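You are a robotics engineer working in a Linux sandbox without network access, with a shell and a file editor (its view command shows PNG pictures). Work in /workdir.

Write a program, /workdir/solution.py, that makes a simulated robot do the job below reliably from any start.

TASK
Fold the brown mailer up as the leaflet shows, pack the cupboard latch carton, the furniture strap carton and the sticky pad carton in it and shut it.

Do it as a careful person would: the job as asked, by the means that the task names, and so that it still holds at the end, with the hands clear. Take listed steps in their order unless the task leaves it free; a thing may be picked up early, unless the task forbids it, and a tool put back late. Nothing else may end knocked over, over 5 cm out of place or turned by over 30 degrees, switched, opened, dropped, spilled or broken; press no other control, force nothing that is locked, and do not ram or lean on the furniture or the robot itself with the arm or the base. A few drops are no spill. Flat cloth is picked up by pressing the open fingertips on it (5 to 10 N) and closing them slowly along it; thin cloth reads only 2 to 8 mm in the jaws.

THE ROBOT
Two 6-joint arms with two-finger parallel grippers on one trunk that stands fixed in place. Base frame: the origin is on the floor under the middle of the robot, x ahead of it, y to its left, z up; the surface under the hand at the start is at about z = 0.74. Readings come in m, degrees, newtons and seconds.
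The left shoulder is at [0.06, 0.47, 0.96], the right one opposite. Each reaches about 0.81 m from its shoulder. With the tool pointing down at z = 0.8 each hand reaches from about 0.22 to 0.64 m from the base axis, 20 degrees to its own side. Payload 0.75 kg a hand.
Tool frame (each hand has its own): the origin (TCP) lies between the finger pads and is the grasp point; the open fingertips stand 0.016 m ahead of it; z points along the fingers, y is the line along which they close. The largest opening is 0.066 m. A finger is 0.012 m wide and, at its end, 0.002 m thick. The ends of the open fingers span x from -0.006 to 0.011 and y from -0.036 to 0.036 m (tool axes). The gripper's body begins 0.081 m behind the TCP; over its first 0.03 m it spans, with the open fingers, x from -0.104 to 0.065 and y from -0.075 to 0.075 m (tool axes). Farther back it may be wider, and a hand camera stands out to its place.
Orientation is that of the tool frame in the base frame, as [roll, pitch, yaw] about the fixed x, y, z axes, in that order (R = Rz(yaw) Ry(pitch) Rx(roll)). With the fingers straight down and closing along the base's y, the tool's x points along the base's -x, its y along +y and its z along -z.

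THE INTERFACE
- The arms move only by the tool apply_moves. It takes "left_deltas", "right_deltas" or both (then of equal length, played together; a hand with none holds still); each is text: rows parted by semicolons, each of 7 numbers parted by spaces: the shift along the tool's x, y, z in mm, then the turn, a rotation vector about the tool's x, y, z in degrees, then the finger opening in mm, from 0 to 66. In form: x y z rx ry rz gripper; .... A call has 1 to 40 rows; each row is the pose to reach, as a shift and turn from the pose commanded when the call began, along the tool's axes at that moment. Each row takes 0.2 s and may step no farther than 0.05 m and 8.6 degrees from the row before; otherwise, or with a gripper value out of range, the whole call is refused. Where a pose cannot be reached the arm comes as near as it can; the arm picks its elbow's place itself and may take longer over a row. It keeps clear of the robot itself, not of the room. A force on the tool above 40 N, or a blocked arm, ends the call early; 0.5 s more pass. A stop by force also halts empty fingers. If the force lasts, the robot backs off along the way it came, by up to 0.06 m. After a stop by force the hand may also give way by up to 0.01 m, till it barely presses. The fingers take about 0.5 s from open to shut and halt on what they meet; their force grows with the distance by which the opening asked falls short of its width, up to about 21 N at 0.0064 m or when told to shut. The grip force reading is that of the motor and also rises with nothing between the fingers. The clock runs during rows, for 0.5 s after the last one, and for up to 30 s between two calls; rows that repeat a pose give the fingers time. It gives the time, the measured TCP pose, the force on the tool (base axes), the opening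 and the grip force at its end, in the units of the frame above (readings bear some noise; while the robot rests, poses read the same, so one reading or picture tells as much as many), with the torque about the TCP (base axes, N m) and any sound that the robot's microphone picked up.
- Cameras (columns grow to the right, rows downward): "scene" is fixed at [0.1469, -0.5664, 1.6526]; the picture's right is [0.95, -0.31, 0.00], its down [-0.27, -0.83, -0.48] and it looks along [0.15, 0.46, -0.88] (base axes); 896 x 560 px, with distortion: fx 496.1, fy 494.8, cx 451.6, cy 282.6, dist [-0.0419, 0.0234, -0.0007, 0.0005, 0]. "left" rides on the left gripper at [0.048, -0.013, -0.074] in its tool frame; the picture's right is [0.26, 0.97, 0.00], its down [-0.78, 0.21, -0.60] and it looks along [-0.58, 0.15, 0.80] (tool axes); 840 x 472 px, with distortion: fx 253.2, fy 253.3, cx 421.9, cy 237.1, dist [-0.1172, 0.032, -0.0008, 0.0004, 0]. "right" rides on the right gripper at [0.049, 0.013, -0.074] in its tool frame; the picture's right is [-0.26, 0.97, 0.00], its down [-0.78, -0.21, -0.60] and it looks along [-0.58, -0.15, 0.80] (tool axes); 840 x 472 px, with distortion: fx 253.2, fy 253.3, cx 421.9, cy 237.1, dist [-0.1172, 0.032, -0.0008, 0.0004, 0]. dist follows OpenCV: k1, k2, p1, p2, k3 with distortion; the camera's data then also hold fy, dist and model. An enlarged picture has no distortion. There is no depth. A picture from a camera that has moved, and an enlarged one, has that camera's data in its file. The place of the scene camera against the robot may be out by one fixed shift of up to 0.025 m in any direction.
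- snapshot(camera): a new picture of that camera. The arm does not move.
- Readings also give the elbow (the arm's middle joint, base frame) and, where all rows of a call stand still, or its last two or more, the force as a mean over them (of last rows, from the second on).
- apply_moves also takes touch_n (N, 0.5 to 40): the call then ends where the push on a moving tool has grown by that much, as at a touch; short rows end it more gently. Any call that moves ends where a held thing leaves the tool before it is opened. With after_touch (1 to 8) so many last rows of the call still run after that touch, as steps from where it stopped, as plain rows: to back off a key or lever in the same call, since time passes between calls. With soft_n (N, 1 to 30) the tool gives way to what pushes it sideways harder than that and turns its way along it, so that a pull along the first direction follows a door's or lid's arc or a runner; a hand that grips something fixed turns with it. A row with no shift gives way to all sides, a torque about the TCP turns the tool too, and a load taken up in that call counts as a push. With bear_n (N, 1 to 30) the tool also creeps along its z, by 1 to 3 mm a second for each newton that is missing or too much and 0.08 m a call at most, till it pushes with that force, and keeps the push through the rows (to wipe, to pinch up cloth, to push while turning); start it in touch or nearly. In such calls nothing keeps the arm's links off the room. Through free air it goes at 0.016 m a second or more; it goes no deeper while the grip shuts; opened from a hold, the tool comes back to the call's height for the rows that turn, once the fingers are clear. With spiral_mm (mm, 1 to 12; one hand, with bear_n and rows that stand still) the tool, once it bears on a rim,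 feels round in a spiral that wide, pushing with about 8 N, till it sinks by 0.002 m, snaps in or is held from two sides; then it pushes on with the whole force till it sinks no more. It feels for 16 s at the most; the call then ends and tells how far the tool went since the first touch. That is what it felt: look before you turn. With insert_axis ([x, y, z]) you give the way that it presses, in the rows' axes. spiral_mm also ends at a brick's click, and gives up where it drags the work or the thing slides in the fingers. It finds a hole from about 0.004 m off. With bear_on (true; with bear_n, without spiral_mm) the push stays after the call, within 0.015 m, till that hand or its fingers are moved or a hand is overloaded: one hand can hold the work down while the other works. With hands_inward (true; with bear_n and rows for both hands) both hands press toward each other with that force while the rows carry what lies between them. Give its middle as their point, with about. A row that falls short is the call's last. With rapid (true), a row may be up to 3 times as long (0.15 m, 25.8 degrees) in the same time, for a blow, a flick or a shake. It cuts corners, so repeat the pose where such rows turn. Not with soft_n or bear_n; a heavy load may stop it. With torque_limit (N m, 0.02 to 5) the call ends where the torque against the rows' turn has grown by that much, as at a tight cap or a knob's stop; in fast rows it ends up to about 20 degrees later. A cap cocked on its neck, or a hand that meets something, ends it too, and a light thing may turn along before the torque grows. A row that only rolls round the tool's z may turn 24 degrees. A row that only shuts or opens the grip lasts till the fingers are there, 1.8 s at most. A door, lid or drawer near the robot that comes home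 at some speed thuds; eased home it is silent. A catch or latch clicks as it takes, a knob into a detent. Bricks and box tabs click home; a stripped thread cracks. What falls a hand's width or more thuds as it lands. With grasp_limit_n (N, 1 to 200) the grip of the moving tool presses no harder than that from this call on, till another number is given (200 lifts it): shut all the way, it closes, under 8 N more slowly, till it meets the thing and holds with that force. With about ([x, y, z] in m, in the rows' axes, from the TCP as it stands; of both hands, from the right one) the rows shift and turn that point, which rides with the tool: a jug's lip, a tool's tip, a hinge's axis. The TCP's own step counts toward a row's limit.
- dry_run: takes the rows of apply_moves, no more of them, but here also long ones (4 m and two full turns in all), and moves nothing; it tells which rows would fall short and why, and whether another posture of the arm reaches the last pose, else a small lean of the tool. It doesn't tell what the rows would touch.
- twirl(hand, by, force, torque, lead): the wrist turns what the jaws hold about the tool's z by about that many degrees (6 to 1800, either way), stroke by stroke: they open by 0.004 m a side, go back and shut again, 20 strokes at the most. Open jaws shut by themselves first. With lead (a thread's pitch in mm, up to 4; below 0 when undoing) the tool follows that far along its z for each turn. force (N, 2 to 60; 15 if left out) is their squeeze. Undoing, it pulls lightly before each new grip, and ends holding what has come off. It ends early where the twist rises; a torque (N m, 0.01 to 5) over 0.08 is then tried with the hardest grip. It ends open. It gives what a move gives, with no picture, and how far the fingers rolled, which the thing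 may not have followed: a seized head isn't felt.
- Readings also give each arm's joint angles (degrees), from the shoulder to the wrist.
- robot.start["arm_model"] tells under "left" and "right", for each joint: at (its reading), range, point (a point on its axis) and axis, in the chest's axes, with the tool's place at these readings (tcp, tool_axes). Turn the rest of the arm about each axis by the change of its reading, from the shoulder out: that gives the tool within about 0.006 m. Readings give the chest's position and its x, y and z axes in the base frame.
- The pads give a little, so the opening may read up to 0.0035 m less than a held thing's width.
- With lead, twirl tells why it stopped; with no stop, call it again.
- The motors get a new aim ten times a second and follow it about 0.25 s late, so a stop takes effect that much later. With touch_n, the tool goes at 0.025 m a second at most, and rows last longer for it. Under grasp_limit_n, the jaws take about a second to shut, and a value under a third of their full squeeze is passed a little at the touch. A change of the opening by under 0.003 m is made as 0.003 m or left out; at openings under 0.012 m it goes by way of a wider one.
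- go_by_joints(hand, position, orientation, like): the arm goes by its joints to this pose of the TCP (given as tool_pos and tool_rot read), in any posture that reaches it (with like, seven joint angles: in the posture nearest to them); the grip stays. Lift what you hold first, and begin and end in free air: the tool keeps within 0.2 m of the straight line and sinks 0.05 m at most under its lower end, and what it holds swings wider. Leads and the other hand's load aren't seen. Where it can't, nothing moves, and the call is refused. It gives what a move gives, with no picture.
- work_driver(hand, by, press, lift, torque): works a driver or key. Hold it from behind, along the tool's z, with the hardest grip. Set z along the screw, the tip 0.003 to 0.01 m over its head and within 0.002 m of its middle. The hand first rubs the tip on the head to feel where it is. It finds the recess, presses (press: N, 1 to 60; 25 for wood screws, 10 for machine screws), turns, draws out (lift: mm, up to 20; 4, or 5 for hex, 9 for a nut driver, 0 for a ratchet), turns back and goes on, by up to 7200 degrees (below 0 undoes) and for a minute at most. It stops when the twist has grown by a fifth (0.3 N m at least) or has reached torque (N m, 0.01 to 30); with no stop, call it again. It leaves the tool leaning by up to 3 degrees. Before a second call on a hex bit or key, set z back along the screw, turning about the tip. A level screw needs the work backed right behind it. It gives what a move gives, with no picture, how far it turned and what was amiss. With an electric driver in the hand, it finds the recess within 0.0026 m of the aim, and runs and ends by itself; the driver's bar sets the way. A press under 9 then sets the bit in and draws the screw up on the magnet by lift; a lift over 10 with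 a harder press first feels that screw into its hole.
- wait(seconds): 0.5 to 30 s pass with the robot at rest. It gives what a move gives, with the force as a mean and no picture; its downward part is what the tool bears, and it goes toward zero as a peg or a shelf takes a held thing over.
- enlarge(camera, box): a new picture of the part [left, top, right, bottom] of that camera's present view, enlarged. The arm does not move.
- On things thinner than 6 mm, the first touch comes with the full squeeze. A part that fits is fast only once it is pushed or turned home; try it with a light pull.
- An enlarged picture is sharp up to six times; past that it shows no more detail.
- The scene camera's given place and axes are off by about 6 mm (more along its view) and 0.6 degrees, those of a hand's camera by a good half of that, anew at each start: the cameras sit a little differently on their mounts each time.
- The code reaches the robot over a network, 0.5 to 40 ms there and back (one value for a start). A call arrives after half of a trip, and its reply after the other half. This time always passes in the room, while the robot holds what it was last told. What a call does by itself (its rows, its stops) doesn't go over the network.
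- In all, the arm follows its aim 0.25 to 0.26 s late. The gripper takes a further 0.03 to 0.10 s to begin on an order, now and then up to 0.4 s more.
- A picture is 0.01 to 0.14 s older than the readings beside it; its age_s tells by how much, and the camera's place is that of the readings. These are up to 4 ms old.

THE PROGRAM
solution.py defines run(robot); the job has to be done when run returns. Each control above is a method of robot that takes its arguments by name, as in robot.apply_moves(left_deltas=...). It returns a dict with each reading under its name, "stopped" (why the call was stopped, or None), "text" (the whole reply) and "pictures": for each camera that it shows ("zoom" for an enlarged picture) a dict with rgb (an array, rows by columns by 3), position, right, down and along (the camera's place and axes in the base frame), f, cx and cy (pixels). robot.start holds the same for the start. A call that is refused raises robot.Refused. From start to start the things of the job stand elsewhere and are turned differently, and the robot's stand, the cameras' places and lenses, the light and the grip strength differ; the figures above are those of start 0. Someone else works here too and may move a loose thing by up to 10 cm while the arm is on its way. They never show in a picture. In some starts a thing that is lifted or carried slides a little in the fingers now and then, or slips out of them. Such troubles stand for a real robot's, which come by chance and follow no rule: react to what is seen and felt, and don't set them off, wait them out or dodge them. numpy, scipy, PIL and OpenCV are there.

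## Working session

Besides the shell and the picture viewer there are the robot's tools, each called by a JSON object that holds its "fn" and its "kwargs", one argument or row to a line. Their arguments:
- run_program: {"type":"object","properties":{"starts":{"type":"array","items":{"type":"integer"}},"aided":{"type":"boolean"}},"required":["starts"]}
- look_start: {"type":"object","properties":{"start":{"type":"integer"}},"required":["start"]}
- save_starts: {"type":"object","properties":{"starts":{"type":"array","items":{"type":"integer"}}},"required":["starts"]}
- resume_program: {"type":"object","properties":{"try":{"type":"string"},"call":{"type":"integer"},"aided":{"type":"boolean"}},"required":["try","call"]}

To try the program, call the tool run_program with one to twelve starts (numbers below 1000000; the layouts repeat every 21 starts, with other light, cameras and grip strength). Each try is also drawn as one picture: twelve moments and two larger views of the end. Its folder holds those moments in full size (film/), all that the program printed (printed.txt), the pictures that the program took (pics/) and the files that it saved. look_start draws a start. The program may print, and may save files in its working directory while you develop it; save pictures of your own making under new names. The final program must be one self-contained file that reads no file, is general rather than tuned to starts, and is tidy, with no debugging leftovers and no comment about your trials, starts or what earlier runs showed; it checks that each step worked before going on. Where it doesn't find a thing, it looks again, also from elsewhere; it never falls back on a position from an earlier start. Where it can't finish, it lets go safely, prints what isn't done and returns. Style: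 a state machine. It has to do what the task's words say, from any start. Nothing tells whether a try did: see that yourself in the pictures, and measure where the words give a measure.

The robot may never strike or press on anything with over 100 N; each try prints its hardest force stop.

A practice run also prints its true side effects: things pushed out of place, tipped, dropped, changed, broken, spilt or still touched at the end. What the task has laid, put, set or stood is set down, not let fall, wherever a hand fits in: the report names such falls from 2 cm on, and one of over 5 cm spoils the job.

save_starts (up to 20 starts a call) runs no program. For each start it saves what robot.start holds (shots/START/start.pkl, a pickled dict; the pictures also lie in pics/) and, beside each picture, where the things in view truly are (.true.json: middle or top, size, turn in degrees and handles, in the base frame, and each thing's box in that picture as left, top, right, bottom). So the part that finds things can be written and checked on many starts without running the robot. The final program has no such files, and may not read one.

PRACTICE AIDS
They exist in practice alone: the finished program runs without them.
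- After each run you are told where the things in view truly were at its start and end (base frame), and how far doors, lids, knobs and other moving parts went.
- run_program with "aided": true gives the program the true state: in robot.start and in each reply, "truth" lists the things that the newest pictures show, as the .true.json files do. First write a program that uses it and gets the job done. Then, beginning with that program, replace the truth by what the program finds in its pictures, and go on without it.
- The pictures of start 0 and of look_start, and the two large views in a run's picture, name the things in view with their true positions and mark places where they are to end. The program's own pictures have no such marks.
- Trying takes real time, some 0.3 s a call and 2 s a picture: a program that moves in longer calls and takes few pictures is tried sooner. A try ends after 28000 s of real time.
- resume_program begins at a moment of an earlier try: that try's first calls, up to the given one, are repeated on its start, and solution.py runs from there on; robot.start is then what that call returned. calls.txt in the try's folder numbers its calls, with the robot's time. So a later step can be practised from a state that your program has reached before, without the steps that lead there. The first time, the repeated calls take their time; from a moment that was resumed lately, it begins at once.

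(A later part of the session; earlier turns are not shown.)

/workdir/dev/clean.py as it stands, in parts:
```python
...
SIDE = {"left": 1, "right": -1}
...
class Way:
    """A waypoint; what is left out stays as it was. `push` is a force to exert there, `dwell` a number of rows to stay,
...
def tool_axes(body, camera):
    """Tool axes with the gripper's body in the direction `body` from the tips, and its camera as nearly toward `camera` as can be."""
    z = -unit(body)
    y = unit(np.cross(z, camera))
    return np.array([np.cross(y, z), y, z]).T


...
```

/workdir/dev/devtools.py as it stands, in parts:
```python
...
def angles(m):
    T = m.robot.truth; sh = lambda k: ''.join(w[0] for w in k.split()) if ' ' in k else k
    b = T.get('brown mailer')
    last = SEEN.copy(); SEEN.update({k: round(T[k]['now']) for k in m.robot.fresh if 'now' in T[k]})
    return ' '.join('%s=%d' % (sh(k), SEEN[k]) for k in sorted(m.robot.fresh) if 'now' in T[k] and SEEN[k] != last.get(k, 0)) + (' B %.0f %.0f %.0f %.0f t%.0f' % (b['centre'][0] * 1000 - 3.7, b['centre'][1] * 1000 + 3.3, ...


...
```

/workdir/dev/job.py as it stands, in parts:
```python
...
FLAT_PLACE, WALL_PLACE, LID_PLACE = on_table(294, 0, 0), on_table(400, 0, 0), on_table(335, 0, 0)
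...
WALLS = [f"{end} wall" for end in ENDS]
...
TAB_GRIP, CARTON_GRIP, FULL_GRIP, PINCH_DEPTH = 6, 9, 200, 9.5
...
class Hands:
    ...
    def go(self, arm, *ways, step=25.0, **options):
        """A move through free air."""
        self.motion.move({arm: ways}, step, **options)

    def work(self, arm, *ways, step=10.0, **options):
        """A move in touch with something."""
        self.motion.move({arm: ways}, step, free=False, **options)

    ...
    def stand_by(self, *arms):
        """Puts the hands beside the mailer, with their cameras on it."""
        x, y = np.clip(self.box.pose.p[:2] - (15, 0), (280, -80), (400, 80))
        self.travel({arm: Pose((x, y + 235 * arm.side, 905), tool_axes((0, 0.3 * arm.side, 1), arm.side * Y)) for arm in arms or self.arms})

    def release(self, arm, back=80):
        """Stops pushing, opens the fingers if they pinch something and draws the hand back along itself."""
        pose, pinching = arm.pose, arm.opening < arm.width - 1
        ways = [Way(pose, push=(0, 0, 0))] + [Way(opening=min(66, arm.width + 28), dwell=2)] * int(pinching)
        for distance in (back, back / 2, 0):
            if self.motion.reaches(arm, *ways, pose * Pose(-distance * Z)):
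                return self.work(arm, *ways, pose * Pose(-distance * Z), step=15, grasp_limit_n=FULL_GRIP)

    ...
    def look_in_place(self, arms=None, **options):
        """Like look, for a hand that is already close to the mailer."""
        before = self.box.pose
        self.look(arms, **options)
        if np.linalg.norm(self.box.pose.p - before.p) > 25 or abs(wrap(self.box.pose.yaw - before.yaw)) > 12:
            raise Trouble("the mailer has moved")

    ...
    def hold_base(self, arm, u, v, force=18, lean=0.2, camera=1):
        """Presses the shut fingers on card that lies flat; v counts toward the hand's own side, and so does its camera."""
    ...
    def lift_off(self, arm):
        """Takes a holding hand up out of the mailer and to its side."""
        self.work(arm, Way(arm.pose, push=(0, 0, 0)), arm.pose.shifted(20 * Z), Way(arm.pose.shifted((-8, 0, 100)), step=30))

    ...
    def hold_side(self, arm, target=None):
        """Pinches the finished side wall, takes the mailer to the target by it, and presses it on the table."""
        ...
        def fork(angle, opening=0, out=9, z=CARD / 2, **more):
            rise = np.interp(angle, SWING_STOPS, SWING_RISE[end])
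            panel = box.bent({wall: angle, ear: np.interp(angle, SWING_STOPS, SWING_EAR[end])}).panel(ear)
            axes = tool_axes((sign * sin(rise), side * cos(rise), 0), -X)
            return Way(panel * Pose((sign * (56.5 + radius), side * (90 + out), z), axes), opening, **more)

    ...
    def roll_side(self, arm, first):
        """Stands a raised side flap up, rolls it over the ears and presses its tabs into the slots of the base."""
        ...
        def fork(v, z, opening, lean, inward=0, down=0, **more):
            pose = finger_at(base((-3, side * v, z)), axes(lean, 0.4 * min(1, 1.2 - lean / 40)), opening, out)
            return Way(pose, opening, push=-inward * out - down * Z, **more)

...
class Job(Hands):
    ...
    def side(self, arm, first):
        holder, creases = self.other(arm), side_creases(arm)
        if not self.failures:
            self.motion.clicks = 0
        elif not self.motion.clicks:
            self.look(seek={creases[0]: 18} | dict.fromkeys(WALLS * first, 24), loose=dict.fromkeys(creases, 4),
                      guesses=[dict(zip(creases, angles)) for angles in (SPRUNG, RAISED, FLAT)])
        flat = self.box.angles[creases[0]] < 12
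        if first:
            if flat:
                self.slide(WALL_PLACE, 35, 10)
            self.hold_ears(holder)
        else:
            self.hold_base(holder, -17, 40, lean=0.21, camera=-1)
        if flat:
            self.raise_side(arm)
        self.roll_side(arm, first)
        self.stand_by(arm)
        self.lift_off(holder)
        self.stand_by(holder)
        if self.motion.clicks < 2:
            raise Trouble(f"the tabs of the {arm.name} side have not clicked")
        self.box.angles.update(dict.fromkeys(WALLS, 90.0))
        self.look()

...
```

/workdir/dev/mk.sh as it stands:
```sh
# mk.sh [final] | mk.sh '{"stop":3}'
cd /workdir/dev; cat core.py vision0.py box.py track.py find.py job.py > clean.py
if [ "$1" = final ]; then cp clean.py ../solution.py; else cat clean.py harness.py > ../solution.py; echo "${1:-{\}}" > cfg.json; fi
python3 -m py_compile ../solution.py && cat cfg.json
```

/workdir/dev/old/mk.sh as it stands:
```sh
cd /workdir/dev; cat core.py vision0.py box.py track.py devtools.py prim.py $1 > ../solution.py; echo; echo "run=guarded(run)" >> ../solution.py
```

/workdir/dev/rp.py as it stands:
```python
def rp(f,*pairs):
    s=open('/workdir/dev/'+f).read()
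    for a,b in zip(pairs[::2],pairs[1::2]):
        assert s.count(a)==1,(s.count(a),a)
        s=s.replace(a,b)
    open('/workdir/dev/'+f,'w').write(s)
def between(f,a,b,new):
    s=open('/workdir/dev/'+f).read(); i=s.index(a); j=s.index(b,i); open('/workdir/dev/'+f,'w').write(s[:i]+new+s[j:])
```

```bash
cd /workdir/runs; for s in 0 3 6 9 12 13; do echo "# $s"; grep -E "^== fold the (right|left) side|roll_side:(2[3-9]|33|34|41)|click|LOOK raise_side|LOOK hold_ears:15" 065_start$s/trace.txt | sed 's/<[a-z_]*:[0-9]* *#/ #/; s/  */ /g' | cut -c1-150 | awk '/^==/{n++} n==1' | head -14; done
```

```text
# 0
== fold the right side ck07_249.pkl t410 real498
 LOOK hold_ears:15<side:11 p86 [426.8 -19. ] -5.8 328/417 328/417 | dB -2.2 1.0 0.2 z0 t0 fw=90(91) bw=88(87) lfe=96(91) lbe=92(91) (1s)
 LOOK raise_side:18<side:15 p90 [426.4 -23.5] -5.7 223/326 198/327 | dB -2.6 -4.5 0.3 z1 t0 lfe=96(89) rwt=9(0) riw=8(17) (0s)
 roll_side:23 #297 r tip [ 0. -161.4 62.8] err [ 3. -1.4 0.8] F [-3 -3 1] w0.0
 roll_side:25 #298 r tip [ -0.6 -98.9 75.1] err [ 2.4 -2.1 -0.4] F [-4 -3 2] w23.8
 roll_side:26 #299 r tip [ -1.9 -81.9 79.7] err [1.1 4.9 6.8] F [-3 -7 4] w23.8
 roll_side:27 #300 r tip [ -6.6 -81.2 53.4] err [-3.6 5.5 -0.6] F [ 1 1 14] w26.1
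 roll_side:29 #301 r tip [ -4.4 -73.4 29.6] err [-1.4 2.7 1.7] F [-2 -4 3] w41.0
 roll_side:33 #303 r tip [ -5.6 -79.7 23.6] err [-2.6 10.3 7.6] F [ 1 6 11] w21.1
 roll_side:34 #304 r tip [ -5.4 -80.2 22.2] err [-2.4 9.8 6.2] F [ 1 0 15] w19.5
 roll_side:33 #307 r tip [ -4.1 -83.3 25.2] err [-1.1 6.7 3.2] F [3 6 6] w12.9
 roll_side:34 #308 r tip [ -4. -85.6 25. ] err [-1. 4.4 3. ] F [-2 -4 6] w10.1
 roll_side:33 #311 r tip [ -6.6 -85.1 14.2] err [-3.6 4.9 0.2] F [3 6 5] w10.1
 TEXT heard: click, click
# 3
== fold the right side ck07_250.pkl t404 real467
 LOOK hold_ears:15<side:11 p83 [390.7 -3.8] 0.2 317/417 317/417 | dB -3.3 0.2 0.2 z0 t0 fw=88(89) bw=84(87) lid=-0(-7) lfe=91(92) lbe=91(91) (1s)
 LOOK raise_side:18<side:15 p87 [390.8 -3.5] 0.1 207/333 207/333 | dB -3.2 0.5 0.1 z0 t0 lid=-0(-11) llw=0(-8) rwt=9(4) riw=8(15) (0s)
 roll_side:23 #299 r tip [ -1. -162.7 63.2] err [ 2. -2.7 1.2] F [-2 -3 0] w0.0
 roll_side:25 #300 r tip [ -1.8 -98.2 75. ] err [ 1.2 -1.4 -0.4] F [-3 -4 3] w24.0
 roll_side:26 #301 r tip [ -1.8 -85.3 76. ] err [1.2 1.4 3.1] F [ -4 -10 5] w24.0
 roll_side:27 #302 r tip [ -1.8 -84.3 62.2] err [1.2 2.4 8.3] F [-2 -8 25] w25.9
 roll_side:29 #303 r tip [ -4.8 -76.5 27.5] err [-1.8 -0.4 -0.4] F [-2 -4 3] w40.8
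 roll_side:33 #305 r tip [ -4. -89. 19.9] err [-1. 1. 3.9] F [-4 -2 18] w9.2
 roll_side:34 #306 r tip [ -3.8 -89.9 19.1] err [-0.8 0.1 3.1] F [-5 -7 19] w8.6
 roll_side:33 #309 r tip [ -3.2 -89. 18.1] err [-0.2 1. 4.1] F [-2 -1 17] w9.2
 roll_side:34 #310 r tip [ -3.3 -90.7 16.6] err [-0.3 -0.7 2.6] F [-5 -9 20] w11.3
 roll_side:33 #313 r tip [ -5.1 -89.1 21.6] err [-2.1 0.9 -0.4] F [0 3 6] w9.7
 roll_side:34 #314 r tip [ -4.9 -89.7 22.7] err [-1.9 0.3 0.7] F [-6 -7 9] w10.0
# 6
== fold the right side ck07_235.pkl t380 real467
 LOOK hold_ears:15<side:11 p86 [392.4 -3.3] -1.9 313/434 316/435 | dB -1.6 1.7 0.1 z0 t0 fw=88(88) bw=87(88) lid=3(-8) lfe=90(91) lbe=88(91) llw=0(-6)
 LOOK raise_side:18<side:15 p90 [392.9 -9.2] -2.2 195/337 193/339 | dB -1.1 -4.2 -0.2 z0 t0 lid=3(-11) llw=0(-10) rwt=11(14) riw=7(4) (0s)
 roll_side:23 #286 r tip [ -2.7 -160.3 62.2] err [ 0.3 -0.3 0.2] F [-2 -3 -1] w0.0
 roll_side:25 #287 r tip [ -1.9 -98.4 76.2] err [ 1.1 -1.6 0.8] F [-3 -4 3] w24.1
 roll_side:26 #288 r tip [ -5.1 -82.4 76.6] err [-2.1 4.4 3.7] F [-3 -7 2] w23.8
 roll_side:27 #289 r tip [ -7.7 -80.5 52.3] err [-4.7 6.2 -1.6] F [ 1 1 14] w25.6
 roll_side:29 #290 r tip [ -7. -73.2 29. ] err [-4. 2.8 1.2] F [-2 -3 3] w42.7
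 roll_side:33 #292 r tip [ -7.8 -79.7 21.8] err [-4.8 10.3 5.8] F [ 0 3 11] w19.1
 roll_side:34 #293 r tip [ -7.6 -84.4 20. ] err [-4.6 5.6 4. ] F [-4 -3 16] w8.6
 TEXT heard: click, click
 roll_side:33 #296 r tip [ -6. -84.2 22.6] err [-3. 5.8 8.6] F [-2 -2 19] w9.4
 roll_side:34 #297 r tip [ -5.6 -85.4 21.4] err [-2.6 4.6 7.4] F [ -6 -12 24] w10.1
 roll_side:41 #300 r tip [ -2.3 -78.1 69.6] err [0.7 0.9 1.6] F [ 0 2 24] w0.0
# 9
== fold the right side ck07_255.pkl t397 real465
 LOOK hold_ears:15<side:11 p85 [394.4 -3.4] 1.3 336/440 336/440 | dB -4.6 1.6 0.3 z0 t0 fw=89(89) bw=85(89) lid=-2(-9) lfe=86(86) lbe=90(90) llw=0(-8)
 LOOK raise_side:18<side:15 p89 [394.4 -4.5] 1.4 193/315 192/315 | dB -4.6 0.5 0.4 z0 t0 lid=-2(-13) llw=0(-11) rwt=9(0) riw=9(19) (0s)
 roll_side:23 #301 r tip [ -0.5 -161.6 64. ] err [ 2.5 -1.6 2. ] F [ 0 -2 -3] w0.0
 roll_side:25 #302 r tip [ -0.6 -97.9 74.5] err [ 2.4 -1.1 -0.9] F [-3 -3 3] w24.6
 roll_side:26 #303 r tip [ -1.7 -83.9 76.6] err [1.3 2.9 3.6] F [-3 -7 4] w24.4
 roll_side:27 #304 r tip [ -4.2 -83.2 54.1] err [-1.2 3.6 0.2] F [-1 -3 18] w26.1
 roll_side:29 #305 r tip [ -4.7 -74.1 27.2] err [-1.7 2. -0.6] F [-2 -2 2] w43.2
 roll_side:33 #307 r tip [ -6.3 -85.7 16. ] err [-3.3 4.3 -0. ] F [ 2 3 11] w13.9
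 roll_side:34 #308 r tip [ -6.4 -88.1 15. ] err [-3.4 1.9 -1. ] F [-4 -5 15] w8.7
 roll_side:33 #312 r tip [ -3. -87.7 18.6] err [0. 2.3 4.6] F [-2 -2 7] w10.1
 roll_side:34 #313 r tip [ -3.1 -89.4 17.3] err [-0.1 0.6 3.3] F [ -7 -11 10] w11.0
 roll_side:33 #316 r tip [ -0.7 -86.1 29. ] err [2.3 3.9 7. ] F [-1 1 4] w12.8
 roll_side:34 #317 r tip [ -0.5 -88.5 29.4] err [2.5 1.5 7.4] F [ -7 -11 7] w9.9
# 12
== fold the right side ck07_254.pkl t405 real471
 LOOK hold_ears:15<side:11 p86 [395.5 -12.9] 6.6 329/447 329/447 | dB -5.5 0.1 -0.4 z0 t0 fw=89(90) bw=88(88) lid=1(-7) lfe=95(92) lbe=90(90) (1s)
 LOOK raise_side:18<side:15 p90 [395.8 -14.8] 6.2 208/322 208/322 | dB -4.2 -1.8 0.2 z1 t0 lid=1(-7) rwt=12(13) riw=5(6) (0s)
 roll_side:23 #300 r tip [ -1.3 -162.4 61.7] err [ 1.7 -2.4 -0.3] F [ 1 -1 -4] w0.0
 roll_side:25 #301 r tip [ -0.2 -97.7 75.1] err [ 2.8 -0.9 -0.3] F [-4 -3 2] w23.8
 roll_side:26 #302 r tip [ -1.1 -82.1 76.4] err [1.9 4.7 3.4] F [-2 -7 2] w23.8
 roll_side:27 #303 r tip [ -4.6 -82.9 55.5] err [-1.6 3.8 1.6] F [-2 -3 20] w22.1
 roll_side:29 #304 r tip [ -3.8 -72.8 29.8] err [-0.8 3.3 2. ] F [-2 -2 5] w42.2
 roll_side:33 #306 r tip [ -4. -79.8 23.3] err [-1. 10.2 7.3] F [-1 2 15] w23.0
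 roll_side:34 #307 r tip [ -3.8 -79.3 21.6] err [-0.8 10.7 5.6] F [-2 -1 15] w23.2
 roll_side:33 #310 r tip [ -6. -82.6 25.2] err [-3. 7.4 3.2] F [-1 3 6] w17.0
 roll_side:34 #311 r tip [ -5.4 -87.3 24.1] err [-2.4 2.7 2.1] F [-6 -7 8] w11.2
 TEXT heard: click, click
 roll_side:33 #314 r tip [ -3.9 -85.7 23.5] err [-0.9 4.3 1.5] F [0 2 9] w9.4
# 13
== fold the right side ck07_251.pkl t391 real468
 LOOK hold_ears:15<side:11 p85 [411.4 2.3] -0.9 316/427 318/429 | dB 3.4 5.3 0.1 z0 t0 fw=90(90) bw=87(88) lfe=93(93) lbe=91(93) (1s)
 LOOK raise_side:18<side:15 p89 [412.8 0.4] -1.1 222/345 222/345 | dB 4.8 3.4 0.9 z0 t0 rwt=9(3) riw=9(17) (0s)
 roll_side:23 #286 r tip [ -0.1 -161.6 63.6] err [ 2.9 -1.6 1.6] F [-3 -3 2] w0.0
 roll_side:25 #287 r tip [ -1.1 -99.6 73.8] err [ 1.9 -2.8 -1.6] F [-4 -3 1] w23.5
 roll_side:26 #288 r tip [ -1.7 -84.9 75.8] err [1.3 1.8 2.9] F [-1 -8 4] w23.2
 roll_side:27 #289 r tip [ -5.3 -83.6 52.2] err [-2.3 3.2 -1.8] F [-2 -1 17] w26.0
 roll_side:29 #290 r tip [ -6.3 -72.8 27.2] err [-3.3 3.3 -0.6] F [-3 -3 3] w42.5
 roll_side:33 #292 r tip [ -6.5 -81.9 22.6] err [-3.5 8.1 6.6] F [ 0 2 13] w20.0
 roll_side:34 #293 r tip [ -6.2 -87. 17.8] err [-3.2 3. 1.8] F [-2 -3 18] w8.8
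 TEXT heard: click, click
 roll_side:33 #296 r tip [ -4.9 -86.2 17.3] err [-1.9 3.8 3.3] F [-2 0 17] w9.5
 roll_side:34 #297 r tip [ -4.9 -87.9 16.3] err [-1.9 2.1 2.3] F [-6 -9 19] w10.7
 roll_side:41 #300 r tip [ -3.3 -77. 69.6] err [-0.3 2. 1.6] F [-3 -3 28] w0.0
```

```bash
cd /workdir/runs; ls 065_start3 | grep jpg; ls /workdir/tries 2>/dev/null | tail -3; ls /workdir
```

```text
f088_trouble.jpg
f095_trouble.jpg
f104_trouble.jpg
__pycache__
dev
pics
poses.npy
runs
shots
solution.py
start0
v
```

```bash
cd /workdir/runs; for s in 0 6 12 13; do echo "# $s"; awk '/^== fold the left side/,/^== fold the tuck/' 065_start$s/trace.txt | grep -E "^==|^!!|roll_side:(2[67]|32|33|34|41)|click|hold_base:7" | sed 's/<[a-z_]*:[0-9]* *#/ #/; s/  */ /g' | cut -c1-100 ; done; cat /workdir/dev/fake.py
```

```text
# 0
== fold the left side ck08_321.pkl t542 real639
 hold_base:7 #325 r tip [-16. -41.4 8.4] err [ 1. -1.4 -1.6] F [1 1 2] w0.0
 roll_side:26 #349 l tip [-1.8 80.9 79.2] err [ 1.2 -5.9 6.2] F [-3 8 4] w24.2
 roll_side:27 #350 l tip [-0.8 82.2 78.3] err [0. 0. 0.] F [-2 2 3] w24.6
!! a move ended early: stopped in row 8 (left hand): the force on the tool passed its limit at 40 N 
== fold the left side ck08_357.pkl t607 real707
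 hold_base:7 #363 r tip [-14.1 -38. 11.8] err [2.9 2. 1.8] F [-1 2 2] w0.0
 roll_side:26 #368 l tip [ 1.7 84.8 78.4] err [ 4.7 -2. 5.4] F [-7 12 6] w24.2
 roll_side:27 #369 l tip [-2.1 85.1 50.4] err [ 0.9 -1.7 -3.5] F [ 5 1 15] w26.5
 roll_side:32 #371 l tip [-1.9 83.6 24.8] err [ 1.1 -3.5 0.1] F [ 7 -8 1] w21.8
 roll_side:33 #372 l tip [-2.7 83.4 21.2] err [ 0.3 -6.6 5.2] F [-1 0 12] w23.0
 roll_side:34 #373 l tip [-2.5 83.8 19.3] err [ 0.5 -6.2 3.3] F [-3 4 15] w21.5
 roll_side:32 #375 l tip [-7.5 85.2 21.6] err [-4.5 -1.8 -3.1] F [ 3 -4 0] w18.3
 roll_side:33 #376 l tip [-7.1 85.3 21.1] err [-4.1 -4.7 -0.9] F [-6 3 8] w18.3
 roll_side:34 #377 l tip [-6.5 90.2 19.7] err [-3.5 0.2 -2.3] F [-9 8 7] w9.0
 TEXT heard: click, click
 roll_side:32 #379 l tip [-3.4 87.7 21.8] err [-0.4 0.7 -2.9] F [ 4 -4 -2] w14.4
 roll_side:33 #380 l tip [-2.2 89.4 16.6] err [ 0.8 -0.6 2.6] F [-1 0 11] w9.7
 roll_side:34 #381 l tip [-2.2 90.2 15.7] err [0.8 0.2 1.7] F [-5 7 18] w9.0
 roll_side:41 #384 l tip [-1.2 77.9 67.7] err [ 1.8 -1.1 -0.3] F [ 1 -3 24] w0.0
== fold the tuck flap ck09_390.pkl t686 real806
# 6
== fold the left side ck08_306.pkl t505 real603
 hold_base:7 #310 r tip [-14.4 -43.2 10.6] err [ 2.6 -3.2 0.6] F [0 1 2] w0.0
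 roll_side:26 #337 l tip [-2. 83.2 75.2] err [ 1. -3.5 2.3] F [-5 9 5] w23.6
 roll_side:27 #338 l tip [-7. 82.7 52.1] err [-4. -4. -1.8] F [-1 2 17] w25.4
 roll_side:32 #340 l tip [-5.2 83.8 25.5] err [-2.2 -3.2 0.8] F [ 4 -6 0] w17.3
 roll_side:33 #341 l tip [-6. 83.3 18.8] err [-3. -6.7 2.8] F [ 0 -2 11] w18.7
 TEXT heard: click, click
 roll_side:34 #342 l tip [-5.8 88. 16.6] err [-2.8 -2. 0.6] F [-3 4 16] w8.8
 roll_side:41 #345 l tip [-5.1 77.8 68.2] err [-2.1 -1.2 0.2] F [-6 3 24] w0.0
== fold the tuck flap ck09_351.pkl t593 real708
# 12
== fold the left side ck08_324.pkl t531 real605
 hold_base:7 #328 r tip [-14.6 -42.4 10.4] err [ 2.4 -2.4 0.4] F [1 2 2] w0.0
 roll_side:26 #356 l tip [ 3.1 90.4 71.8] err [ 6.1 3.7 -1.1] F [-2 12 2] w23.0
 roll_side:27 #357 l tip [-0.9 84.3 52. ] err [ 2.1 -2.5 -1.9] F [ 3 -1 14] w26.9
 roll_side:32 #359 l tip [-8.2 82.7 23.5] err [-5.2 -4.3 -1.2] F [ 1 -5 0] w20.5
 roll_side:33 #360 l tip [-7.6 82.7 19.7] err [-4.6 -7.3 3.7] F [ 0 -1 14] w21.1
 roll_side:34 #361 l tip [-7. 88.7 15.1] err [-4. -1.3 -0.9] F [ 0 1 16] w9.0
 TEXT heard: click, click
 roll_side:32 #363 l tip [-6.2 89.4 18.9] err [-3.2 2.4 -5.7] F [ 3 -5 -4] w14.4
 roll_side:33 #364 l tip [-5.9 87.7 16.7] err [-2.9 -2.3 2.7] F [-3 2 18] w9.4
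 roll_side:34 #365 l tip [-5.9 88.3 15.7] err [-2.9 -1.7 1.7] F [-5 8 22] w8.8
 roll_side:41 #368 l tip [-4.9 77. 68.1] err [-1.9 -2. 0.1] F [-5 6 30] w0.0
== fold the tuck flap ck09_374.pkl t630 real727
# 13
== fold the left side ck08_306.pkl t496 real588
 hold_base:7 #310 r tip [-14.6 -41.7 10.7] err [ 2.4 -1.7 0.7] F [0 1 1] w0.0
 roll_side:26 #339 l tip [ 1.6 87. 74.3] err [4.6 0.3 1.3] F [-1 8 4] w24.0
 roll_side:27 #340 l tip [-3.5 84.8 51.4] err [-0.5 -2. -2.6] F [ 0 4 22] w26.2
 roll_side:32 #342 l tip [-5. 84. 23.1] err [-2. -3. -1.6] F [ 5 -6 -2] w21.7
 roll_side:33 #343 l tip [-4.9 83.6 20.8] err [-1.9 -6.4 4.8] F [ 0 0 15] w22.5
 roll_side:34 #344 l tip [-3.8 90.5 15.7] err [-0.8 0.5 -0.3] F [-4 5 16] w9.0
 TEXT heard: click, click
 roll_side:32 #346 l tip [-5.1 88. 20.8] err [-2.1 1. -3.8] F [ 4 -4 -2] w15.0
 roll_side:33 #347 l tip [-3.3 89.8 15.7] err [-0.3 -0.2 1.7] F [-1 1 15] w9.5
 roll_side:34 #348 l tip [-3.3 90.2 14.7] err [-0.3 0.2 0.7] F [-4 6 18] w8.8
 roll_side:41 #351 l tip [-3.1 77.2 67.6] err [-0.1 -1.8 -0.4] F [-1 -2 25] w0.0
== fold the tuck flap ck09_357.pkl t596 real706
"""Offline run of the job with perfect tracking; reports reach, singularities and clearances.  fake.py LAYOUT [first state] [dx dy dyaw]"""
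import os,sys,pickle,json,glob
from scipy.spatial import cKDTree
G={}; exec(open('/workdir/dev/chk.py').read(),G); parts,poly_dist=G['parts'],G['poly_dist']
src=''.join(open('/workdir/dev/%s.py'%f).read() for f in 'core vision0 box track find job'.split())
S={'__name__':'sol'}; exec(compile(src,'clean.py','exec'),S); globals().update({k:v for k,v in S.items() if k[0]!='_'})
N=int(sys.argv[1]); LAST=int(sys.argv[2]) if len(sys.argv)>2 else 99; OFF=[float(x) for x in sys.argv[3:6]] or [0,0,0]
T={t['name']:t for f in glob.glob(f'/workdir/shots/{N}/pics/*.true.json') for t in json.load(open(f))['things']}
class Rob:
    start=pickle.load(open(f'/workdir/shots/{N}/start.pkl','rb'))
    class Refused(Exception): pass
J=Job(Rob()); ab=lambda n:''.join(x[0] for x in n.split()) if ' ' in n else n
BENT=[{}]; _bent=Mailer.bent
def bent(s,a): BENT[0]=dict(a); return _bent(s,a)
Mailer.bent=bent; _wi=Way.__init__
def wi(s,*a,**k): _wi(s,*a,**k); s.bent=BENT[0]; BENT[0]={}
Way.__init__=wi
LOW=[]; QUIET=1
def where():
    f=sys._getframe(3); out=[]
    while f and f.f_code.co_name!='step':
        if f.f_code.co_name not in('go','work','carry','move'): out.append('%s:%d'%(f.f_code.co_name,f.f_lineno-f.f_code.co_firstlineno))
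        f=f.f_back
    return '<'.join(out[:2])
def report(arm,rows):
    worst={}; other=J.other(arm)
    tree=cKDTree(np.vstack(list(parts(other.goal,other.opening).values())))
    def note(k,d,lim):
        if d<lim: worst[k]=min(worst.get(k,99),d)
    for q,w,b in rows:
        P=parts(arm.pose_at(q),w); note('q5',abs(q[4]),12); note('q6room',175-abs(q[5]),8); note('q2room',71-q[1],3)
        box=J.box and _bent(J.box,b)
        A=np.vstack(list(P.values())); low=A[A[:,2]<740+26]
        if len(low) and J.to_do[0].startswith(('fold','shut')): LOW.append((np.abs(low[:,1]).max(),low[np.abs(low[:,1]).argmax()].round(),where()))
        for k,p in P.items():
            if k not in('tip','fing'): note(k+'/table',p[:,2].min()-740,8)
            note(k+'/plat',np.hypot(np.maximum(p[:,0]-170,0),np.maximum(p[:,2]-833,0)).min(),12)
            note(k+'/leaf',(600+.2*(p[:,2]-740)-p[:,0])[abs(p[:,1])<190].min(initial=99),10)
            if box and k!='tip':
                for n,poly in PANELS.items(): note(k+'/'+ab(n),poly_dist(poly,box.panel(n).inverse()(p[::2])).min(),1.5 if k=='fing' else 7)
        note('other',tree.query(A)[0].min(),15)
    worst={k:v for k,v in worst.items() if not k.startswith('fing/') or v<-9 or k[5:] in('plat','leaf') or QUIET==0 or sys._getframe(1).f_locals.get('free')}
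    if worst and where().split(":")[0] in os.environ.get("W",""): print('  !',where(),arm.name[0],' '.join('%s=%.0f'%x for x in worst.items()))
def move(m,paths,step=25.,free=True,**o):
    out={}
    for a,ways in paths.items():
        m.plan(a,ways,step); rows=[]; before={}
        for way in ways:
            r=m.plan(a,[way],step); b=getattr(way,'bent',{}) if not free else {}
            for i in sorted({len(r)-1,len(r)//2,len(r)//4,3*len(r)//4}):
                t=(i+1)/len(r); rows.append((r[i][0],r[i][1],{k:before.get(k,v)*(1-t)+v*t for k,v in b.items()}))
            before=b; a.wanted=a.joints=a.aim=r[-1][0]; a.opening=a.width=r[-1][1]; m.push[a.name]=r[-1][2]
        out[a]=rows
    for a,rows in out.items(): report(a,rows)
    BENT[0]={}; m.clicks+=where().startswith("roll_side:3")
def swing(m,a,pose,near=None):
    q=a.joints_for(pose,a.wanted if near is None else near)
    if q is None or (abs(q[[3,5]])>172).any(): raise Trouble('swing %s %s'%(pose.p,q))
    a.wanted=a.joints=a.aim=q
    if J.box: print('  SWING',a.name)
Motion.move=move; Motion.swing=swing; Motion.settle=lambda *a,**k:None
nop=lambda *a,**k:None
t=T['brown mailer']; B0=on_table(t['centre'][0]*1e3,t['centre'][1]*1e3,wrap(t['yaw']+90,180))
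C0={n:Carton(n,on_table(T[n]['centre'][0]*1e3,T[n]['centre'][1]*1e3,T[n]['yaw']),CARTONS[n][0]) for n in CARTONS}
S["card_hue"]=lambda *a:None
def look(s,*a,**k):
    f=sys._getframe(1).f_code.co_name
    if f=='slide' and 'reach' in k: s.box.pose=sys._getframe(1).f_locals['target'].nudged(np.r_[OFF[0]/2,OFF[1]/2,0,0,0,OFF[2]])
    if f=='wall' and 'reach' in k: s.box.pose=WALL_PLACE.nudged(np.r_[OFF[0],OFF[1],0,0,0,OFF[2]])
def pinch(s,arm,way,what,least=1,most=4,step=10): s.work(arm,way,Way(opening=0,dwell=2),step=step); arm.width=least+1.2
Hands.look=look; Hands.view=nop; Hands.scene=nop; Hands.check_pinch=staticmethod(nop); Hands.pinch=pinch
def check_carton(s,arm,name): arm.width=arm.opening=CARTONS[name][0][1]
Hands.check_carton=check_carton
S.update(seek_blank=lambda v:(B0,1),seek_base=lambda s,b,*a:b,Sight=nop,blank_from=lambda v,b:(1,2),fit_eye=lambda a,v:a.eye,
  calibrate=lambda arms,r:(np.zeros((2,18)),J.box.pose,np.zeros(5)) if print('  sights',len(r[-1][1])) is None else 0,
  seek_carton=lambda v,n,*a:Carton(n,J.box.pose*Pose((0,0,a[0]-740),rot_z(90)),CARTONS[n][0]) if a else J.cartons.get(n,C0[n]))
_park=Hands.park
def park(s,arm,name,g): p=s.cartons[name].pose; _park(s,arm,name,g); print('  parked',ab(name),p.p[:2].round(),'->',s.cartons[name].pose.p[:2].round(),g.upright)
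Hands.park=park
while J.to_do and list(J.states).index(J.to_do[0])<LAST:
    print('==',J.to_do[0]); a,*b=J.states[J.to_do[0]]
    def step(): a(*b)
    try: step()
    except Trouble as e:
        import traceback; print('FAILED',repr(e),[(f.f_code.co_name,l-f.f_code.co_firstlineno) for f,l in traceback.walk_tb(e.__traceback__)][2:]); break
    J.to_do=J.to_do[1:]
for k in () and {l[2] for l in LOW if l[0]>262}: print('low',max((l for l in LOW if l[2]==k),key=lambda x:x[0])[1:])
```

```bash
cd /workdir/dev; cat rp.py; cat > e.py <<'EOF'
from rp import *
rp('job.py',
'''        lacking = 180 - sum(self.box.angles[wall] for wall in WALLS)
        if abs(lacking) > 3:''','''        lacking = 175 - sum(self.box.angles[wall] for wall in WALLS)
        if abs(lacking) > 5:''',
'''(1 - share) * self.box.angles[wall] + 90 * share''','''(1 - share) * self.box.angles[wall] + 89 * share''',
'''        self.work(arm, fork(94.8, 64, 24, 48, 7, dwell=1), step=4)
''','''        self.work(arm, fork(94.8, 62, 24, 48, 6, 3, dwell=1), step=4)
''')
between('job.py','        self.work(arm, fork(95.5, 45, 36, 25), fork(97, 32, 42, 5)','        self.go(arm, fork(100, 100, 0, 0), fork(90, 100, 0, 48)',
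'''        self.work(arm, fork(95.5, 45, 36, 25), fork(97, 32, 42, 5), fork(101, 24, 46, -7), step=6)
        for _ in range(3):
            self.work(arm, fork(98, 22, 32, -7), fork(96, 22, 17, -7, dwell=1), step=1.5)
            self.work(arm, fork(90, 22, 0, -7, step=3), fork(90, 15, 0, -7, 0, 7, dwell=2), step=1, grasp_limit_n=TAB_GRIP)
            if self.motion.clicks < 2:
                self.work(arm, fork(90, 15, 0, -7, 0, 10, dwell=2), step=3, grasp_limit_n=FULL_GRIP)
            self.work(arm, Way(arm.pose, push=-4 * Z), Way(opening=20, dwell=2), fork(98, 20, 30, -7), step=4, grasp_limit_n=FULL_GRIP)
            if self.motion.clicks >= 2:
                break
        self.work(arm, fork(104, 20, 36, 0), fork(104, 90, 36, 0))
''')
EOF
python3 e.py; sed -n '/def roll_side/,/def fold_tuck/p' job.py | tail -22; W=roll_side python3 fake.py 0 9 2>&1 | tail -22
```

```text
def rp(f,*pairs):
    s=open('/workdir/dev/'+f).read()
    for a,b in zip(pairs[::2],pairs[1::2]):
        assert s.count(a)==1,(s.count(a),a)
        s=s.replace(a,b)
    open('/workdir/dev/'+f,'w').write(s)
def between(f,a,b,new):
    s=open('/workdir/dev/'+f).read(); i=s.index(a); j=s.index(b,i); open('/workdir/dev/'+f,'w').write(s[:i]+new+s[j:])
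            self.go(arm, Way(fork(v + 28, z + 25, 0, 48).pose, 0, roomy=True))
            self.work(arm, fork(v + 12, z - 19, 0, 48), fork(v - 8, z - 19, 0, 48), fork(min(v - 8, 190), 55, 0, 48),
                      fork(min(v - 8, 160), 62, 0, 48), step=12)
            self.work(arm, *map(pusher, (55, 67, 79, 90)))
        self.work(arm, fork(94.8, 62, 24, 48, 6, 3, dwell=1), step=4)
        self.work(arm, fork(94.8, 56, 24, 48, 6, 8), fork(94.8, 45, 24, 48, 4, 14, dwell=1), step=3)
        box.angles.update(zip(side_creases(arm), ROLLED))
        self.work(arm, fork(95.5, 45, 36, 25), fork(97, 32, 42, 5), fork(101, 24, 46, -7), step=6)
        for _ in range(3):
            self.work(arm, fork(98, 22, 32, -7), fork(96, 22, 17, -7, dwell=1), step=1.5)
            self.work(arm, fork(90, 22, 0, -7, step=3), fork(90, 15, 0, -7, 0, 7, dwell=2), step=1, grasp_limit_n=TAB_GRIP)
            if self.motion.clicks < 2:
                self.work(arm, fork(90, 15, 0, -7, 0, 10, dwell=2), step=3, grasp_limit_n=FULL_GRIP)
            self.work(arm, Way(arm.pose, push=-4 * Z), Way(opening=20, dwell=2), fork(98, 20, 30, -7), step=4, grasp_limit_n=FULL_GRIP)
            if self.motion.clicks >= 2:
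                break
        self.work(arm, fork(104, 20, 36, 0), fork(104, 90, 36, 0))
        self.go(arm, fork(100, 100, 0, 0), fork(90, 100, 0, 48), fork(79, 82, 0, 48), step=20)
        self.work(arm, fork(79, 71, 0, 48, 0, 3), fork(79, 68, 0, 48, 0, 18, dwell=1), step=3)
        self.work(arm, Way(arm.pose, push=(0, 0, 0)), fork(85, 100, 0, 48), fork(150, 120, 0, 48))

    def fold_tuck(self, arm):
== clear the table
  parked spc [ 483. -263.] -> [ 485. -341.] True
== measure the arms
  sights 12
== fold the back wall
== fold the front wall
== fold the left ears
== fold the right ears
== fold the right side
  ! roll_side:27<side:16 r rail/riw=-1
  ! roll_side:29<side:16 r dummy/lid=2 dummy/tf=2 dummy/rlw=2
  ! roll_side:31<side:16 r dummy/rlw=2 dummy/lid=2 dummy/tf=6
  ! roll_side:32<side:16 r dummy/rlw=2 dummy/lid=2 dummy/tf=6 rail/fw=7
  ! roll_side:35<side:16 r rail/fw=7 dummy/rlw=2 dummy/lid=2
  ! roll_side:38<side:16 r dummy/rlw=2 dummy/lid=2 dummy/tf=2
== fold the left side
  ! roll_side:27<side:16 l rail/liw=3
  ! roll_side:29<side:16 l dummy/lid=2 dummy/tf=2 other=2 dummy/llw=2
  ! roll_side:31<side:16 l dummy/llw=2 dummy/lid=2 dummy/tf=6 other=1
  ! roll_side:32<side:16 l dummy/llw=2 dummy/lid=2 dummy/tf=6 other=1 rail/fw=6
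  ! roll_side:35<side:16 l rail/fw=6 dummy/llw=2 dummy/lid=2 other=1
  ! roll_side:38<side:16 l dummy/llw=2 dummy/lid=2 dummy/tf=2 other=8
```

```bash
cd /workdir/dev; cp job.py job_bak66.py; sed -i 's/self.hold_base(holder, -17, 40, lean=0.21, camera=-1)/self.hold_side(holder)/' job.py;  W="roll_side raise_side hold_side lift_edge lift_off" python3 fake.py 0 9 2>&1 | tail -22; sed -i 's/self.hold_side(holder)$/self.hold_base(holder, -17, 52, lean=0.24, camera=-1)/' job.py;  W="roll_side raise_side hold_base lift_edge lift_off" python3 fake.py 0 9 2>&1 | tail -9; cat chk.py | head -30
```

```text
  parked spc [ 483. -263.] -> [ 485. -341.] True
== measure the arms
  sights 12
== fold the back wall
== fold the front wall
== fold the left ears
== fold the right ears
== fold the right side
  ! roll_side:27<side:16 r rail/riw=-1
  ! roll_side:29<side:16 r dummy/lid=2 dummy/tf=2 dummy/rlw=2
  ! roll_side:31<side:16 r dummy/rlw=2 dummy/lid=2 dummy/tf=6
  ! roll_side:32<side:16 r dummy/rlw=2 dummy/lid=2 dummy/tf=6 rail/fw=7
  ! roll_side:35<side:16 r rail/fw=7 dummy/rlw=2 dummy/lid=2
  ! roll_side:38<side:16 r dummy/rlw=2 dummy/lid=2 dummy/tf=2
  ! lift_off:2<side:18 l rail/llw=4
== fold the left side
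  ! roll_side:27<side:16 l rail/liw=3
  ! roll_side:29<side:16 l dummy/lid=2 dummy/tf=2 dummy/llw=2 other=13
  ! roll_side:31<side:16 l dummy/llw=2 dummy/lid=2 dummy/tf=6
  ! roll_side:32<side:16 l dummy/llw=2 dummy/lid=2 dummy/tf=6 rail/fw=6
  ! roll_side:35<side:16 l rail/fw=6 dummy/llw=2 dummy/lid=2
  ! roll_side:38<side:16 l dummy/llw=2 dummy/lid=2 dummy/tf=2
  ! hold_base:7<side:13 r rail/rlw=3 rail/lid=3 rail/tf=3 fing/rfe=-1 fing/row=-1 fing/rwt=-1 fing/riw=-1
  ! hold_base:8<side:13 r rail/rlw=3 rail/lid=3 rail/row=5 rail/rwt=5 rail/riw=7 rail/fw=5 rail/bw=6
  ! roll_side:27<side:16 l rail/liw=3
  ! roll_side:29<side:16 l dummy/lid=2 dummy/tf=2 dummy/llw=2 other=5
  ! roll_side:31<side:16 l dummy/llw=2 dummy/lid=2 dummy/tf=6 other=5
  ! roll_side:32<side:16 l dummy/llw=2 dummy/lid=2 dummy/tf=6 rail/fw=6
  ! roll_side:35<side:16 l rail/fw=6 dummy/llw=2 dummy/lid=2 other=9
  ! roll_side:38<side:16 l dummy/llw=2 dummy/lid=2 dummy/tf=2
  ! lift_off:2<side:18 r rail/row=5 rail/rwt=5 rail/riw=7 rail/rlw=3 rail/fw=5 rail/bw=6 rail/lid=3
for _f in ('core','vision0','box'): exec(open('/workdir/dev/%s.py'%_f).read())
np.set_printoptions(precision=1, suppress=True, linewidth=170)
def _fr(z0,x0,y0,z1,x1,y1,n=5):
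    P=[]
    for t in np.linspace(0,1,max(2,int(abs(z1-z0)/5))):
        xa=np.array(x0)*(1-t)+np.array(x1)*t; ya=np.array(y0)*(1-t)+np.array(y1)*t; z=-(z0*(1-t)+z1*t)
        nx=max(2,int(abs(xa[1]-xa[0])/6)+1); ny=max(2,int(abs(ya[1]-ya[0])/6)+1)
        for i,x in enumerate(np.linspace(*xa,nx)):
            for j,y in enumerate(np.linspace(*ya,ny)):
                if i in(0,nx-1) or j in(0,ny-1) or t in(0,1): P.append((x,y,z))
    return np.array(P)
_FING=np.vstack([_fr(0,(-4.9,4.9),(0,1.7),50,(-25,22),(4.9,24)),_fr(50,(-25,22),(4.9,24),81,(-28,25),(8,37))])
_BODY={'rail':_fr(81,(-22,18),(-75,75),110,(-22,18),(-75,75)),'cam':_fr(90,(25,63),(-22,22),125,(25,63),(-22,22)),
 'dummy':_fr(116,(-107,-30),(-22,22),156,(-107,-30),(-22,22)),'wrist':_fr(110,(-30,30),(-32,32),235,(-30,30),(-32,32))}
def parts(pose,w):
    F=np.vstack([_FING+(0,w/2,0),(_FING+(0,w/2,0))*(1,-1,1)])
    d={'tip':F[F[:,2]>-12],'fing':F[F[:,2]<=-12]}|_BODY
    return {k:pose(v) for k,v in d.items()}
def poly_dist(poly,Q):
    a=poly;b=np.roll(poly,-1,0);e=b-a
    t=np.clip(((Q[:,None,:2]-a)*e).sum(-1)/(e*e).sum(-1),0,1); d=np.linalg.norm(Q[:,None,:2]-a-t[...,None]*e,axis=-1).min(1)
    cr=e[:,0]*(Q[:,None,1]-a[:,1])-e[:,1]*(Q[:,None,0]-a[:,0]); ins=(cr<=0).all(1)|(cr>=0).all(1)
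    return np.hypot(np.where(ins,0,d),Q[:,2]-1.4)-1.4
NEAR={1:vec(45,0,100,0,70,0),-1:vec(45,0,100,0,70,0)}
def check(tag,side,pose,w,box=None,other=None,lim=12,skip=(),leaf=600):
    q=backward(side,pose*TIP.inverse(),NEAR[side]); out=[]
    if q is not None: NEAR[side]=q
    P=parts(pose,w)
    for k,p in P.items():
        if k!='tip' and p[:,2].min()-TABLE<lim: out.append('%s/table %.0f'%(k,p[:,2].min()-TABLE))
```

```bash
cd /workdir/dev; cat > e.py <<'EOF'
from rp import *
rp('job.py','''            self.hold_base(holder, -17, 52, lean=0.24, camera=-1)
''','''            self.hold_side(holder, WALL_PLACE)
            self.look_in_place()
''','''        self.roll_side(arm, first)
        self.stand_by(arm)
        self.lift_off(holder)
''','''        self.roll_side(arm)
        self.stand_by(arm)
        self.release(holder)
''','def roll_side(self, arm, first):','def roll_side(self, arm):',
'force=18, lean=0.2, camera=1):','force=18, lean=0.2):','tool_axes((0, lean * arm.side, 1), camera * arm.side * Y))','tool_axes((0, lean * arm.side, 1), arm.side * Y))')
EOF
python3 e.py; W="release" python3 fake.py 0 10 2>&1 | tail -6; sh mk.sh '{"resume":"065_start12/ck07_254 065_start9/ck07_255 065_start3/ck07_250 065_start0/ck07_249","stop":9,"tries":1,"watch":1,"film":["roll_side:26","roll_side:27","roll_side:29","roll_side:3"]}'
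```

```text
== fold the left ears
== fold the right ears
== fold the right side
  ! release:6<side:19 l rail/llw=4
== fold the left side
== fold the tuck flap
{"resume":"065_start12/ck07_254 065_start9/ck07_255 065_start3/ck07_250 065_start0/ck07_249","stop":9,"tries":1,"watch":1,"film":["roll_side:26","roll_side:27","roll_side:29","roll_side:3"]}
```

{"fn": "resume_program", "kwargs": {
  "try": "065_start12",
  "call": 254,
  "aided": true
}}

```text
start 12: the program ran to its end; ended at 612 s after 165 calls; force stops 0; side effects: none; picture: runs/066_start12/film.png
truly, at the start (base frame, m): brown mailer middle [0.324, -0.058, 0.742], turned -60.0 degrees; cupboard latch carton middle [0.29, 0.308, 0.748], turned 138.0 degrees; brown mailer inside top [0.328, -0.057, 0.743], turned -60.0 degrees; furniture strap carton middle [0.458, -0.244, 0.751], turned -105.0 degrees; sticky pad carton middle [0.318, -0.347, 0.748], turned -7.0 degrees; brown mailer left back ear middle [0.345, 0.086, 0.741], turned to 0.0 degrees (shut 90.0, open 0.0); brown mailer right inner wall middle [0.424, -0.235, 0.741], turned to 0.0 degrees (shut 90.0, open 0.0); brown mailer back wall middle [0.403, -0.014, 0.741], turned to 0.0 degrees (shut 90.0, open 0.0); brown mailer left outer wall middle [0.261, 0.053, 0.742], turned to -0.0 degrees (shut 90.0, open 0.0); brown mailer left lid wing middle [0.428, 0.124, 0.741], turned to 0.0 degrees (shut 90.0, open 0.0); brown mailer left wall top middle [0.242, 0.086, 0.741], turned to 0.0 degrees (shut 90.0, open 0.0); brown mailer right wall top middle [0.406, -0.203, 0.741], turned to -0.0 degrees (shut 90.0, open 0.0); brown mailer lid middle [0.481, 0.03, 0.741], turned to -0.0 degrees (shut 90.0, open 0.0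); brown mailer left inner wall middle [0.224, 0.118, 0.741], turned to 0.0 degrees (shut 90.0, open 0.0); brown mailer right outer wall middle [0.387, -0.17, 0.741], turned to -0.0 degrees (shut 90.0, open 0.0); brown mailer right front ear middle [0.303, -0.203, 0.742], turned to -0.0 degrees (shut 90.0, open 0.0)
truly, at the end (base frame, m): brown mailer middle [0.406, 0.001, 0.741], turned -91.0 degrees; cupboard latch carton middle [0.294, 0.345, 0.748], turned 180.0 degrees; furniture strap carton middle [0.461, -0.347, 0.748], turned 179.0 degrees; sticky pad carton middle [0.32, -0.334, 0.761], turned -7.0 degrees; brown mailer right lid wing middle [0.464, -0.108, 0.865], turned to 0.0 degrees (shut 90.0, open 0.0); brown mailer left lid wing middle [0.468, 0.108, 0.865], turned to -1.4 degrees (shut 90.0, open 0.0); brown mailer right wall top middle [0.405, -0.089, 0.81], turned to 93.5 degrees (shut 90.0, open 0.0); brown mailer left wall top middle [0.408, 0.091, 0.81], turned to 93.6 degrees (shut 90.0, open 0.0); brown mailer right outer wall middle [0.405, -0.093, 0.776], turned to 89.6 degrees (shut 90.0, open 0.0); brown mailer left outer wall middle [0.408, 0.094, 0.776], turned to 89.6 degrees (shut 90.0, open 0.0); brown mailer right front ear middle [0.373, -0.089, 0.775], turned to 89.5 degrees (shut 90.0, open 0.0); brown mailer right inner wall middle [0.405, -0.085, 0.776], turned to 85.9 degrees (shut 90.0, open 0.0); brown mailer right back ear middle [0.437, -0.09, 0.775], turned to 89.5 degrees (shut 90.0, open 0.0); brown mailer left front ear middle [0.376, 0.091, 0.775], turned to 89.5 degrees (shut 90.0, open 0.0); brown mailer left inner wall middle [0.408, 0.087, 0.776], turned to 85.8 degrees (shut 90.0, open 0.0); brown mailer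 left back ear middle [0.439, 0.091, 0.775], turned to 89.5 degrees (shut 90.0, open 0.0)
truly, parts that move: brown mailer left back ear turns from 90 (shut) to 0 (open) degrees: 0 at the start, -63.5 to 172 on the way, 89.5 at the end; brown mailer right inner wall turns from 90 (shut) to 0 (open) degrees: 0 at the start, 0 to 110.1 on the way, 85.9 at the end; brown mailer back wall turns from 90 (shut) to 0 (open) degrees: 0 at the start, 0 to 142.9 on the way, 89.4 at the end; brown mailer left outer wall turns from 90 (shut) to 0 (open) degrees: -0 at the start, -0 to 90.4 on the way, 89.6 at the end; brown mailer left lid wing turns from 90 (shut) to 0 (open) degrees: 0 at the start, -4.8 to 0.2 on the way, -1.4 at the end; brown mailer left wall top turns from 90 (shut) to 0 (open) degrees: 0 at the start, -0.2 to 100.2 on the way, 93.6 at the end; brown mailer right wall top turns from 90 (shut) to 0 (open) degrees: -0 at the start, -0.2 to 98.7 on the way, 93.5 at the end; brown mailer lid turns from 90 (shut) to 0 (open) degrees: -0 at the start, -6.2 to 0.5 on the way, -1.4 at the end
stopped before fold the tuck flap
```

```bash
cd /workdir/dev; cat > sv.sh <<'EOF'
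grep -E "^==|^!!|roll_side:(2[679]|3[0-9]|4[01])|SIDE|click|LOOK hold_ears:15|hold_ears:20" /workdir/runs/$1*/trace.txt | sed 's/<[a-z_]*:[0-9]* *#/ #/; s/  */ /g; s/ fresh. hinge \[[^]]*\]//; s/ ears [0-9]* [0-9]*//; s/\[f[0-9]*\] SIDE//; s/ err \[[^]]*\]//; s/roll_side//; s/#[0-9]* . tip//' | cut -c1-150 | awk '/^ \[/{printf "%s", $0; next} {printf "\n%s", $0}'
EOF
sh sv.sh 066
```

```text
== fold the right side ck07_254.pkl t0 real0
 LOOK hold_ears:15<side:11 p6 [395.3 -12.4] 6.7 391/500 390/500 | dB -5.7 0.6 -0.3 z1 t0 fw=88(88) bw=86(87) lid=1(-5) lfe=89(88) lbe=85(87) (1s)
 :26  [ -0.8 -85.5 72. ] F [-4 -9 4] w24.0
  [90.4 33.2 27.5] edge [-31.6 107.7] walls 88 87
 :27  [ -4. -82.6 52.2] F [ 1 -2 16] w25.4
  [89.4 98.7 35.1] edge [-39.5 24.4] walls 88 87
 :29  [ -5. -74.4 21.8] F [-3 -3 3] w45.1
  [89. 98.1 53. ] edge [-55.1 12.5] walls 88 87
 :31  [ -4.7 -83.5 23.6] F [ 2 3 -3] w16.3
  [ 89.6 72.2 101.2] edge [-79.4 7.2] walls 88 87
 :32  [ -4.9 -84.2 19.8] F [-1 1 9] w16.5
  [ 89.5 72.3 101.3] edge [-79.6 7.2] walls 88 87
 :34  [ -4.7 -86.5 19.2] F [-2 -1 15] w9.1
  [ 90.3 70. 110.1] edge [-87.1 6.9] walls 88 87
 :35  [ -1.5 -78.5 25.1] F [-4 -4 2] w29.6
  [ 89.9 69.4 109.3] edge [-85.6 7. ] walls 88 87
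 :31  [ -1.8 -85. 27.7] F [ 3 5 -2] w17.0
  [ 89.9 69.4 109.3] edge [-85.6 7. ] walls 88 87
 TEXT heard: click, click
 :32  [ -2. -86.6 19.9] F [0 1 8] w9.9
  [ 90. 80.1 100.2] edge [-87. 5.8] walls 88 87
 :35  [ -0.9 -78.5 26.4] F [-3 -4 2] w30.2
  [89.7 80. 99.3] edge [-85.9 5.8] walls 88 87
 :38  [ -1.1 -84.5 98. ] F [ 0 1 -2] w36.3
  [89.7 80. 99.3] edge [-85.9 5.8] walls 88 87
 :39  [ -0.7 -74.1 91.3] F [-4 -2 2] w0.0
 :40  [ -1.6 -76.5 68.8] F [-1 3 19] w0.0
 :41  [ -1. -149. 123.5] F [ 4 2 -3] w0.0
== fold the left side ck08_341.pkl t518 real143
 :26  [ 0.5 90.6 70.9] F [-3 10 5] w23.4
  [90.4 35.5 7.3] edge [ 44. 123.7] walls 88 88
 :27  [ 0.3 86.4 56.9] F [ 0 4 19] w26.6
  [ 90.1 100.2 14. ] edge [26.7 42. ] walls 88 88
 :29  [-0.7 75.6 24.7] F [-3 3 3] w46.7
  [90.3 99.5 49.2] edge [52.5 12.8] walls 88 88
 :31  [-1.5 85.3 24.2] F [ 4 -8 -2] w15.8
  [ 89.6 72.4 100.9] edge [79.3 7.2] walls 88 88
 :32  [-2.5 85. 18.6] F [ 0 -2 12] w15.8
  [ 89.5 72. 101.9] edge [80. 7.2] walls 88 88
 :34  [-2. 87.6 16.8] F [ 0 0 13] w9.1
  [ 90.3 77.5 102.7] edge [87. 6.] walls 88 88
 :35  [-1.6 83.2 21.3] F [-3 4 1] w30.4
  [ 89.7 79.2 100.1] edge [85.9 5.9] walls 88 88
 :31  [-1.3 86.8 21.9] F [ 5 -6 -4] w17.4
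  [89.7 79.8 99.5] edge [85.9 5.8] walls 88 88
 TEXT heard: click, click
 :32  [-3.8 87.9 15.3] F [ 1 -3 8] w10.1
  [90. 81.2 99.2] edge [87.1 5.6] walls 89 88
 :35  [-1.7 82.4 20.9] F [-2 6 2] w29.8
  [89.7 81.2 98.1] edge [85.9 5.7] walls 89 88
 :38  [-2.2 86.5 90.9] F [-1 1 -4] w35.8
  [89.7 81.2 98.1] edge [85.9 5.7] walls 89 88
 :39  [-3.8 78.7 84.7] F [-3 2 2] w0.0
 :40  [-3.6 78.3 68.7] F [-3 1 23] w0.0
 :41  [ -1.5 149.3 120.6] F [ 5 -2 -3] w0.0
== fold the tuck flap ck09_419.pkl t612 real289
== end t612 real289
```

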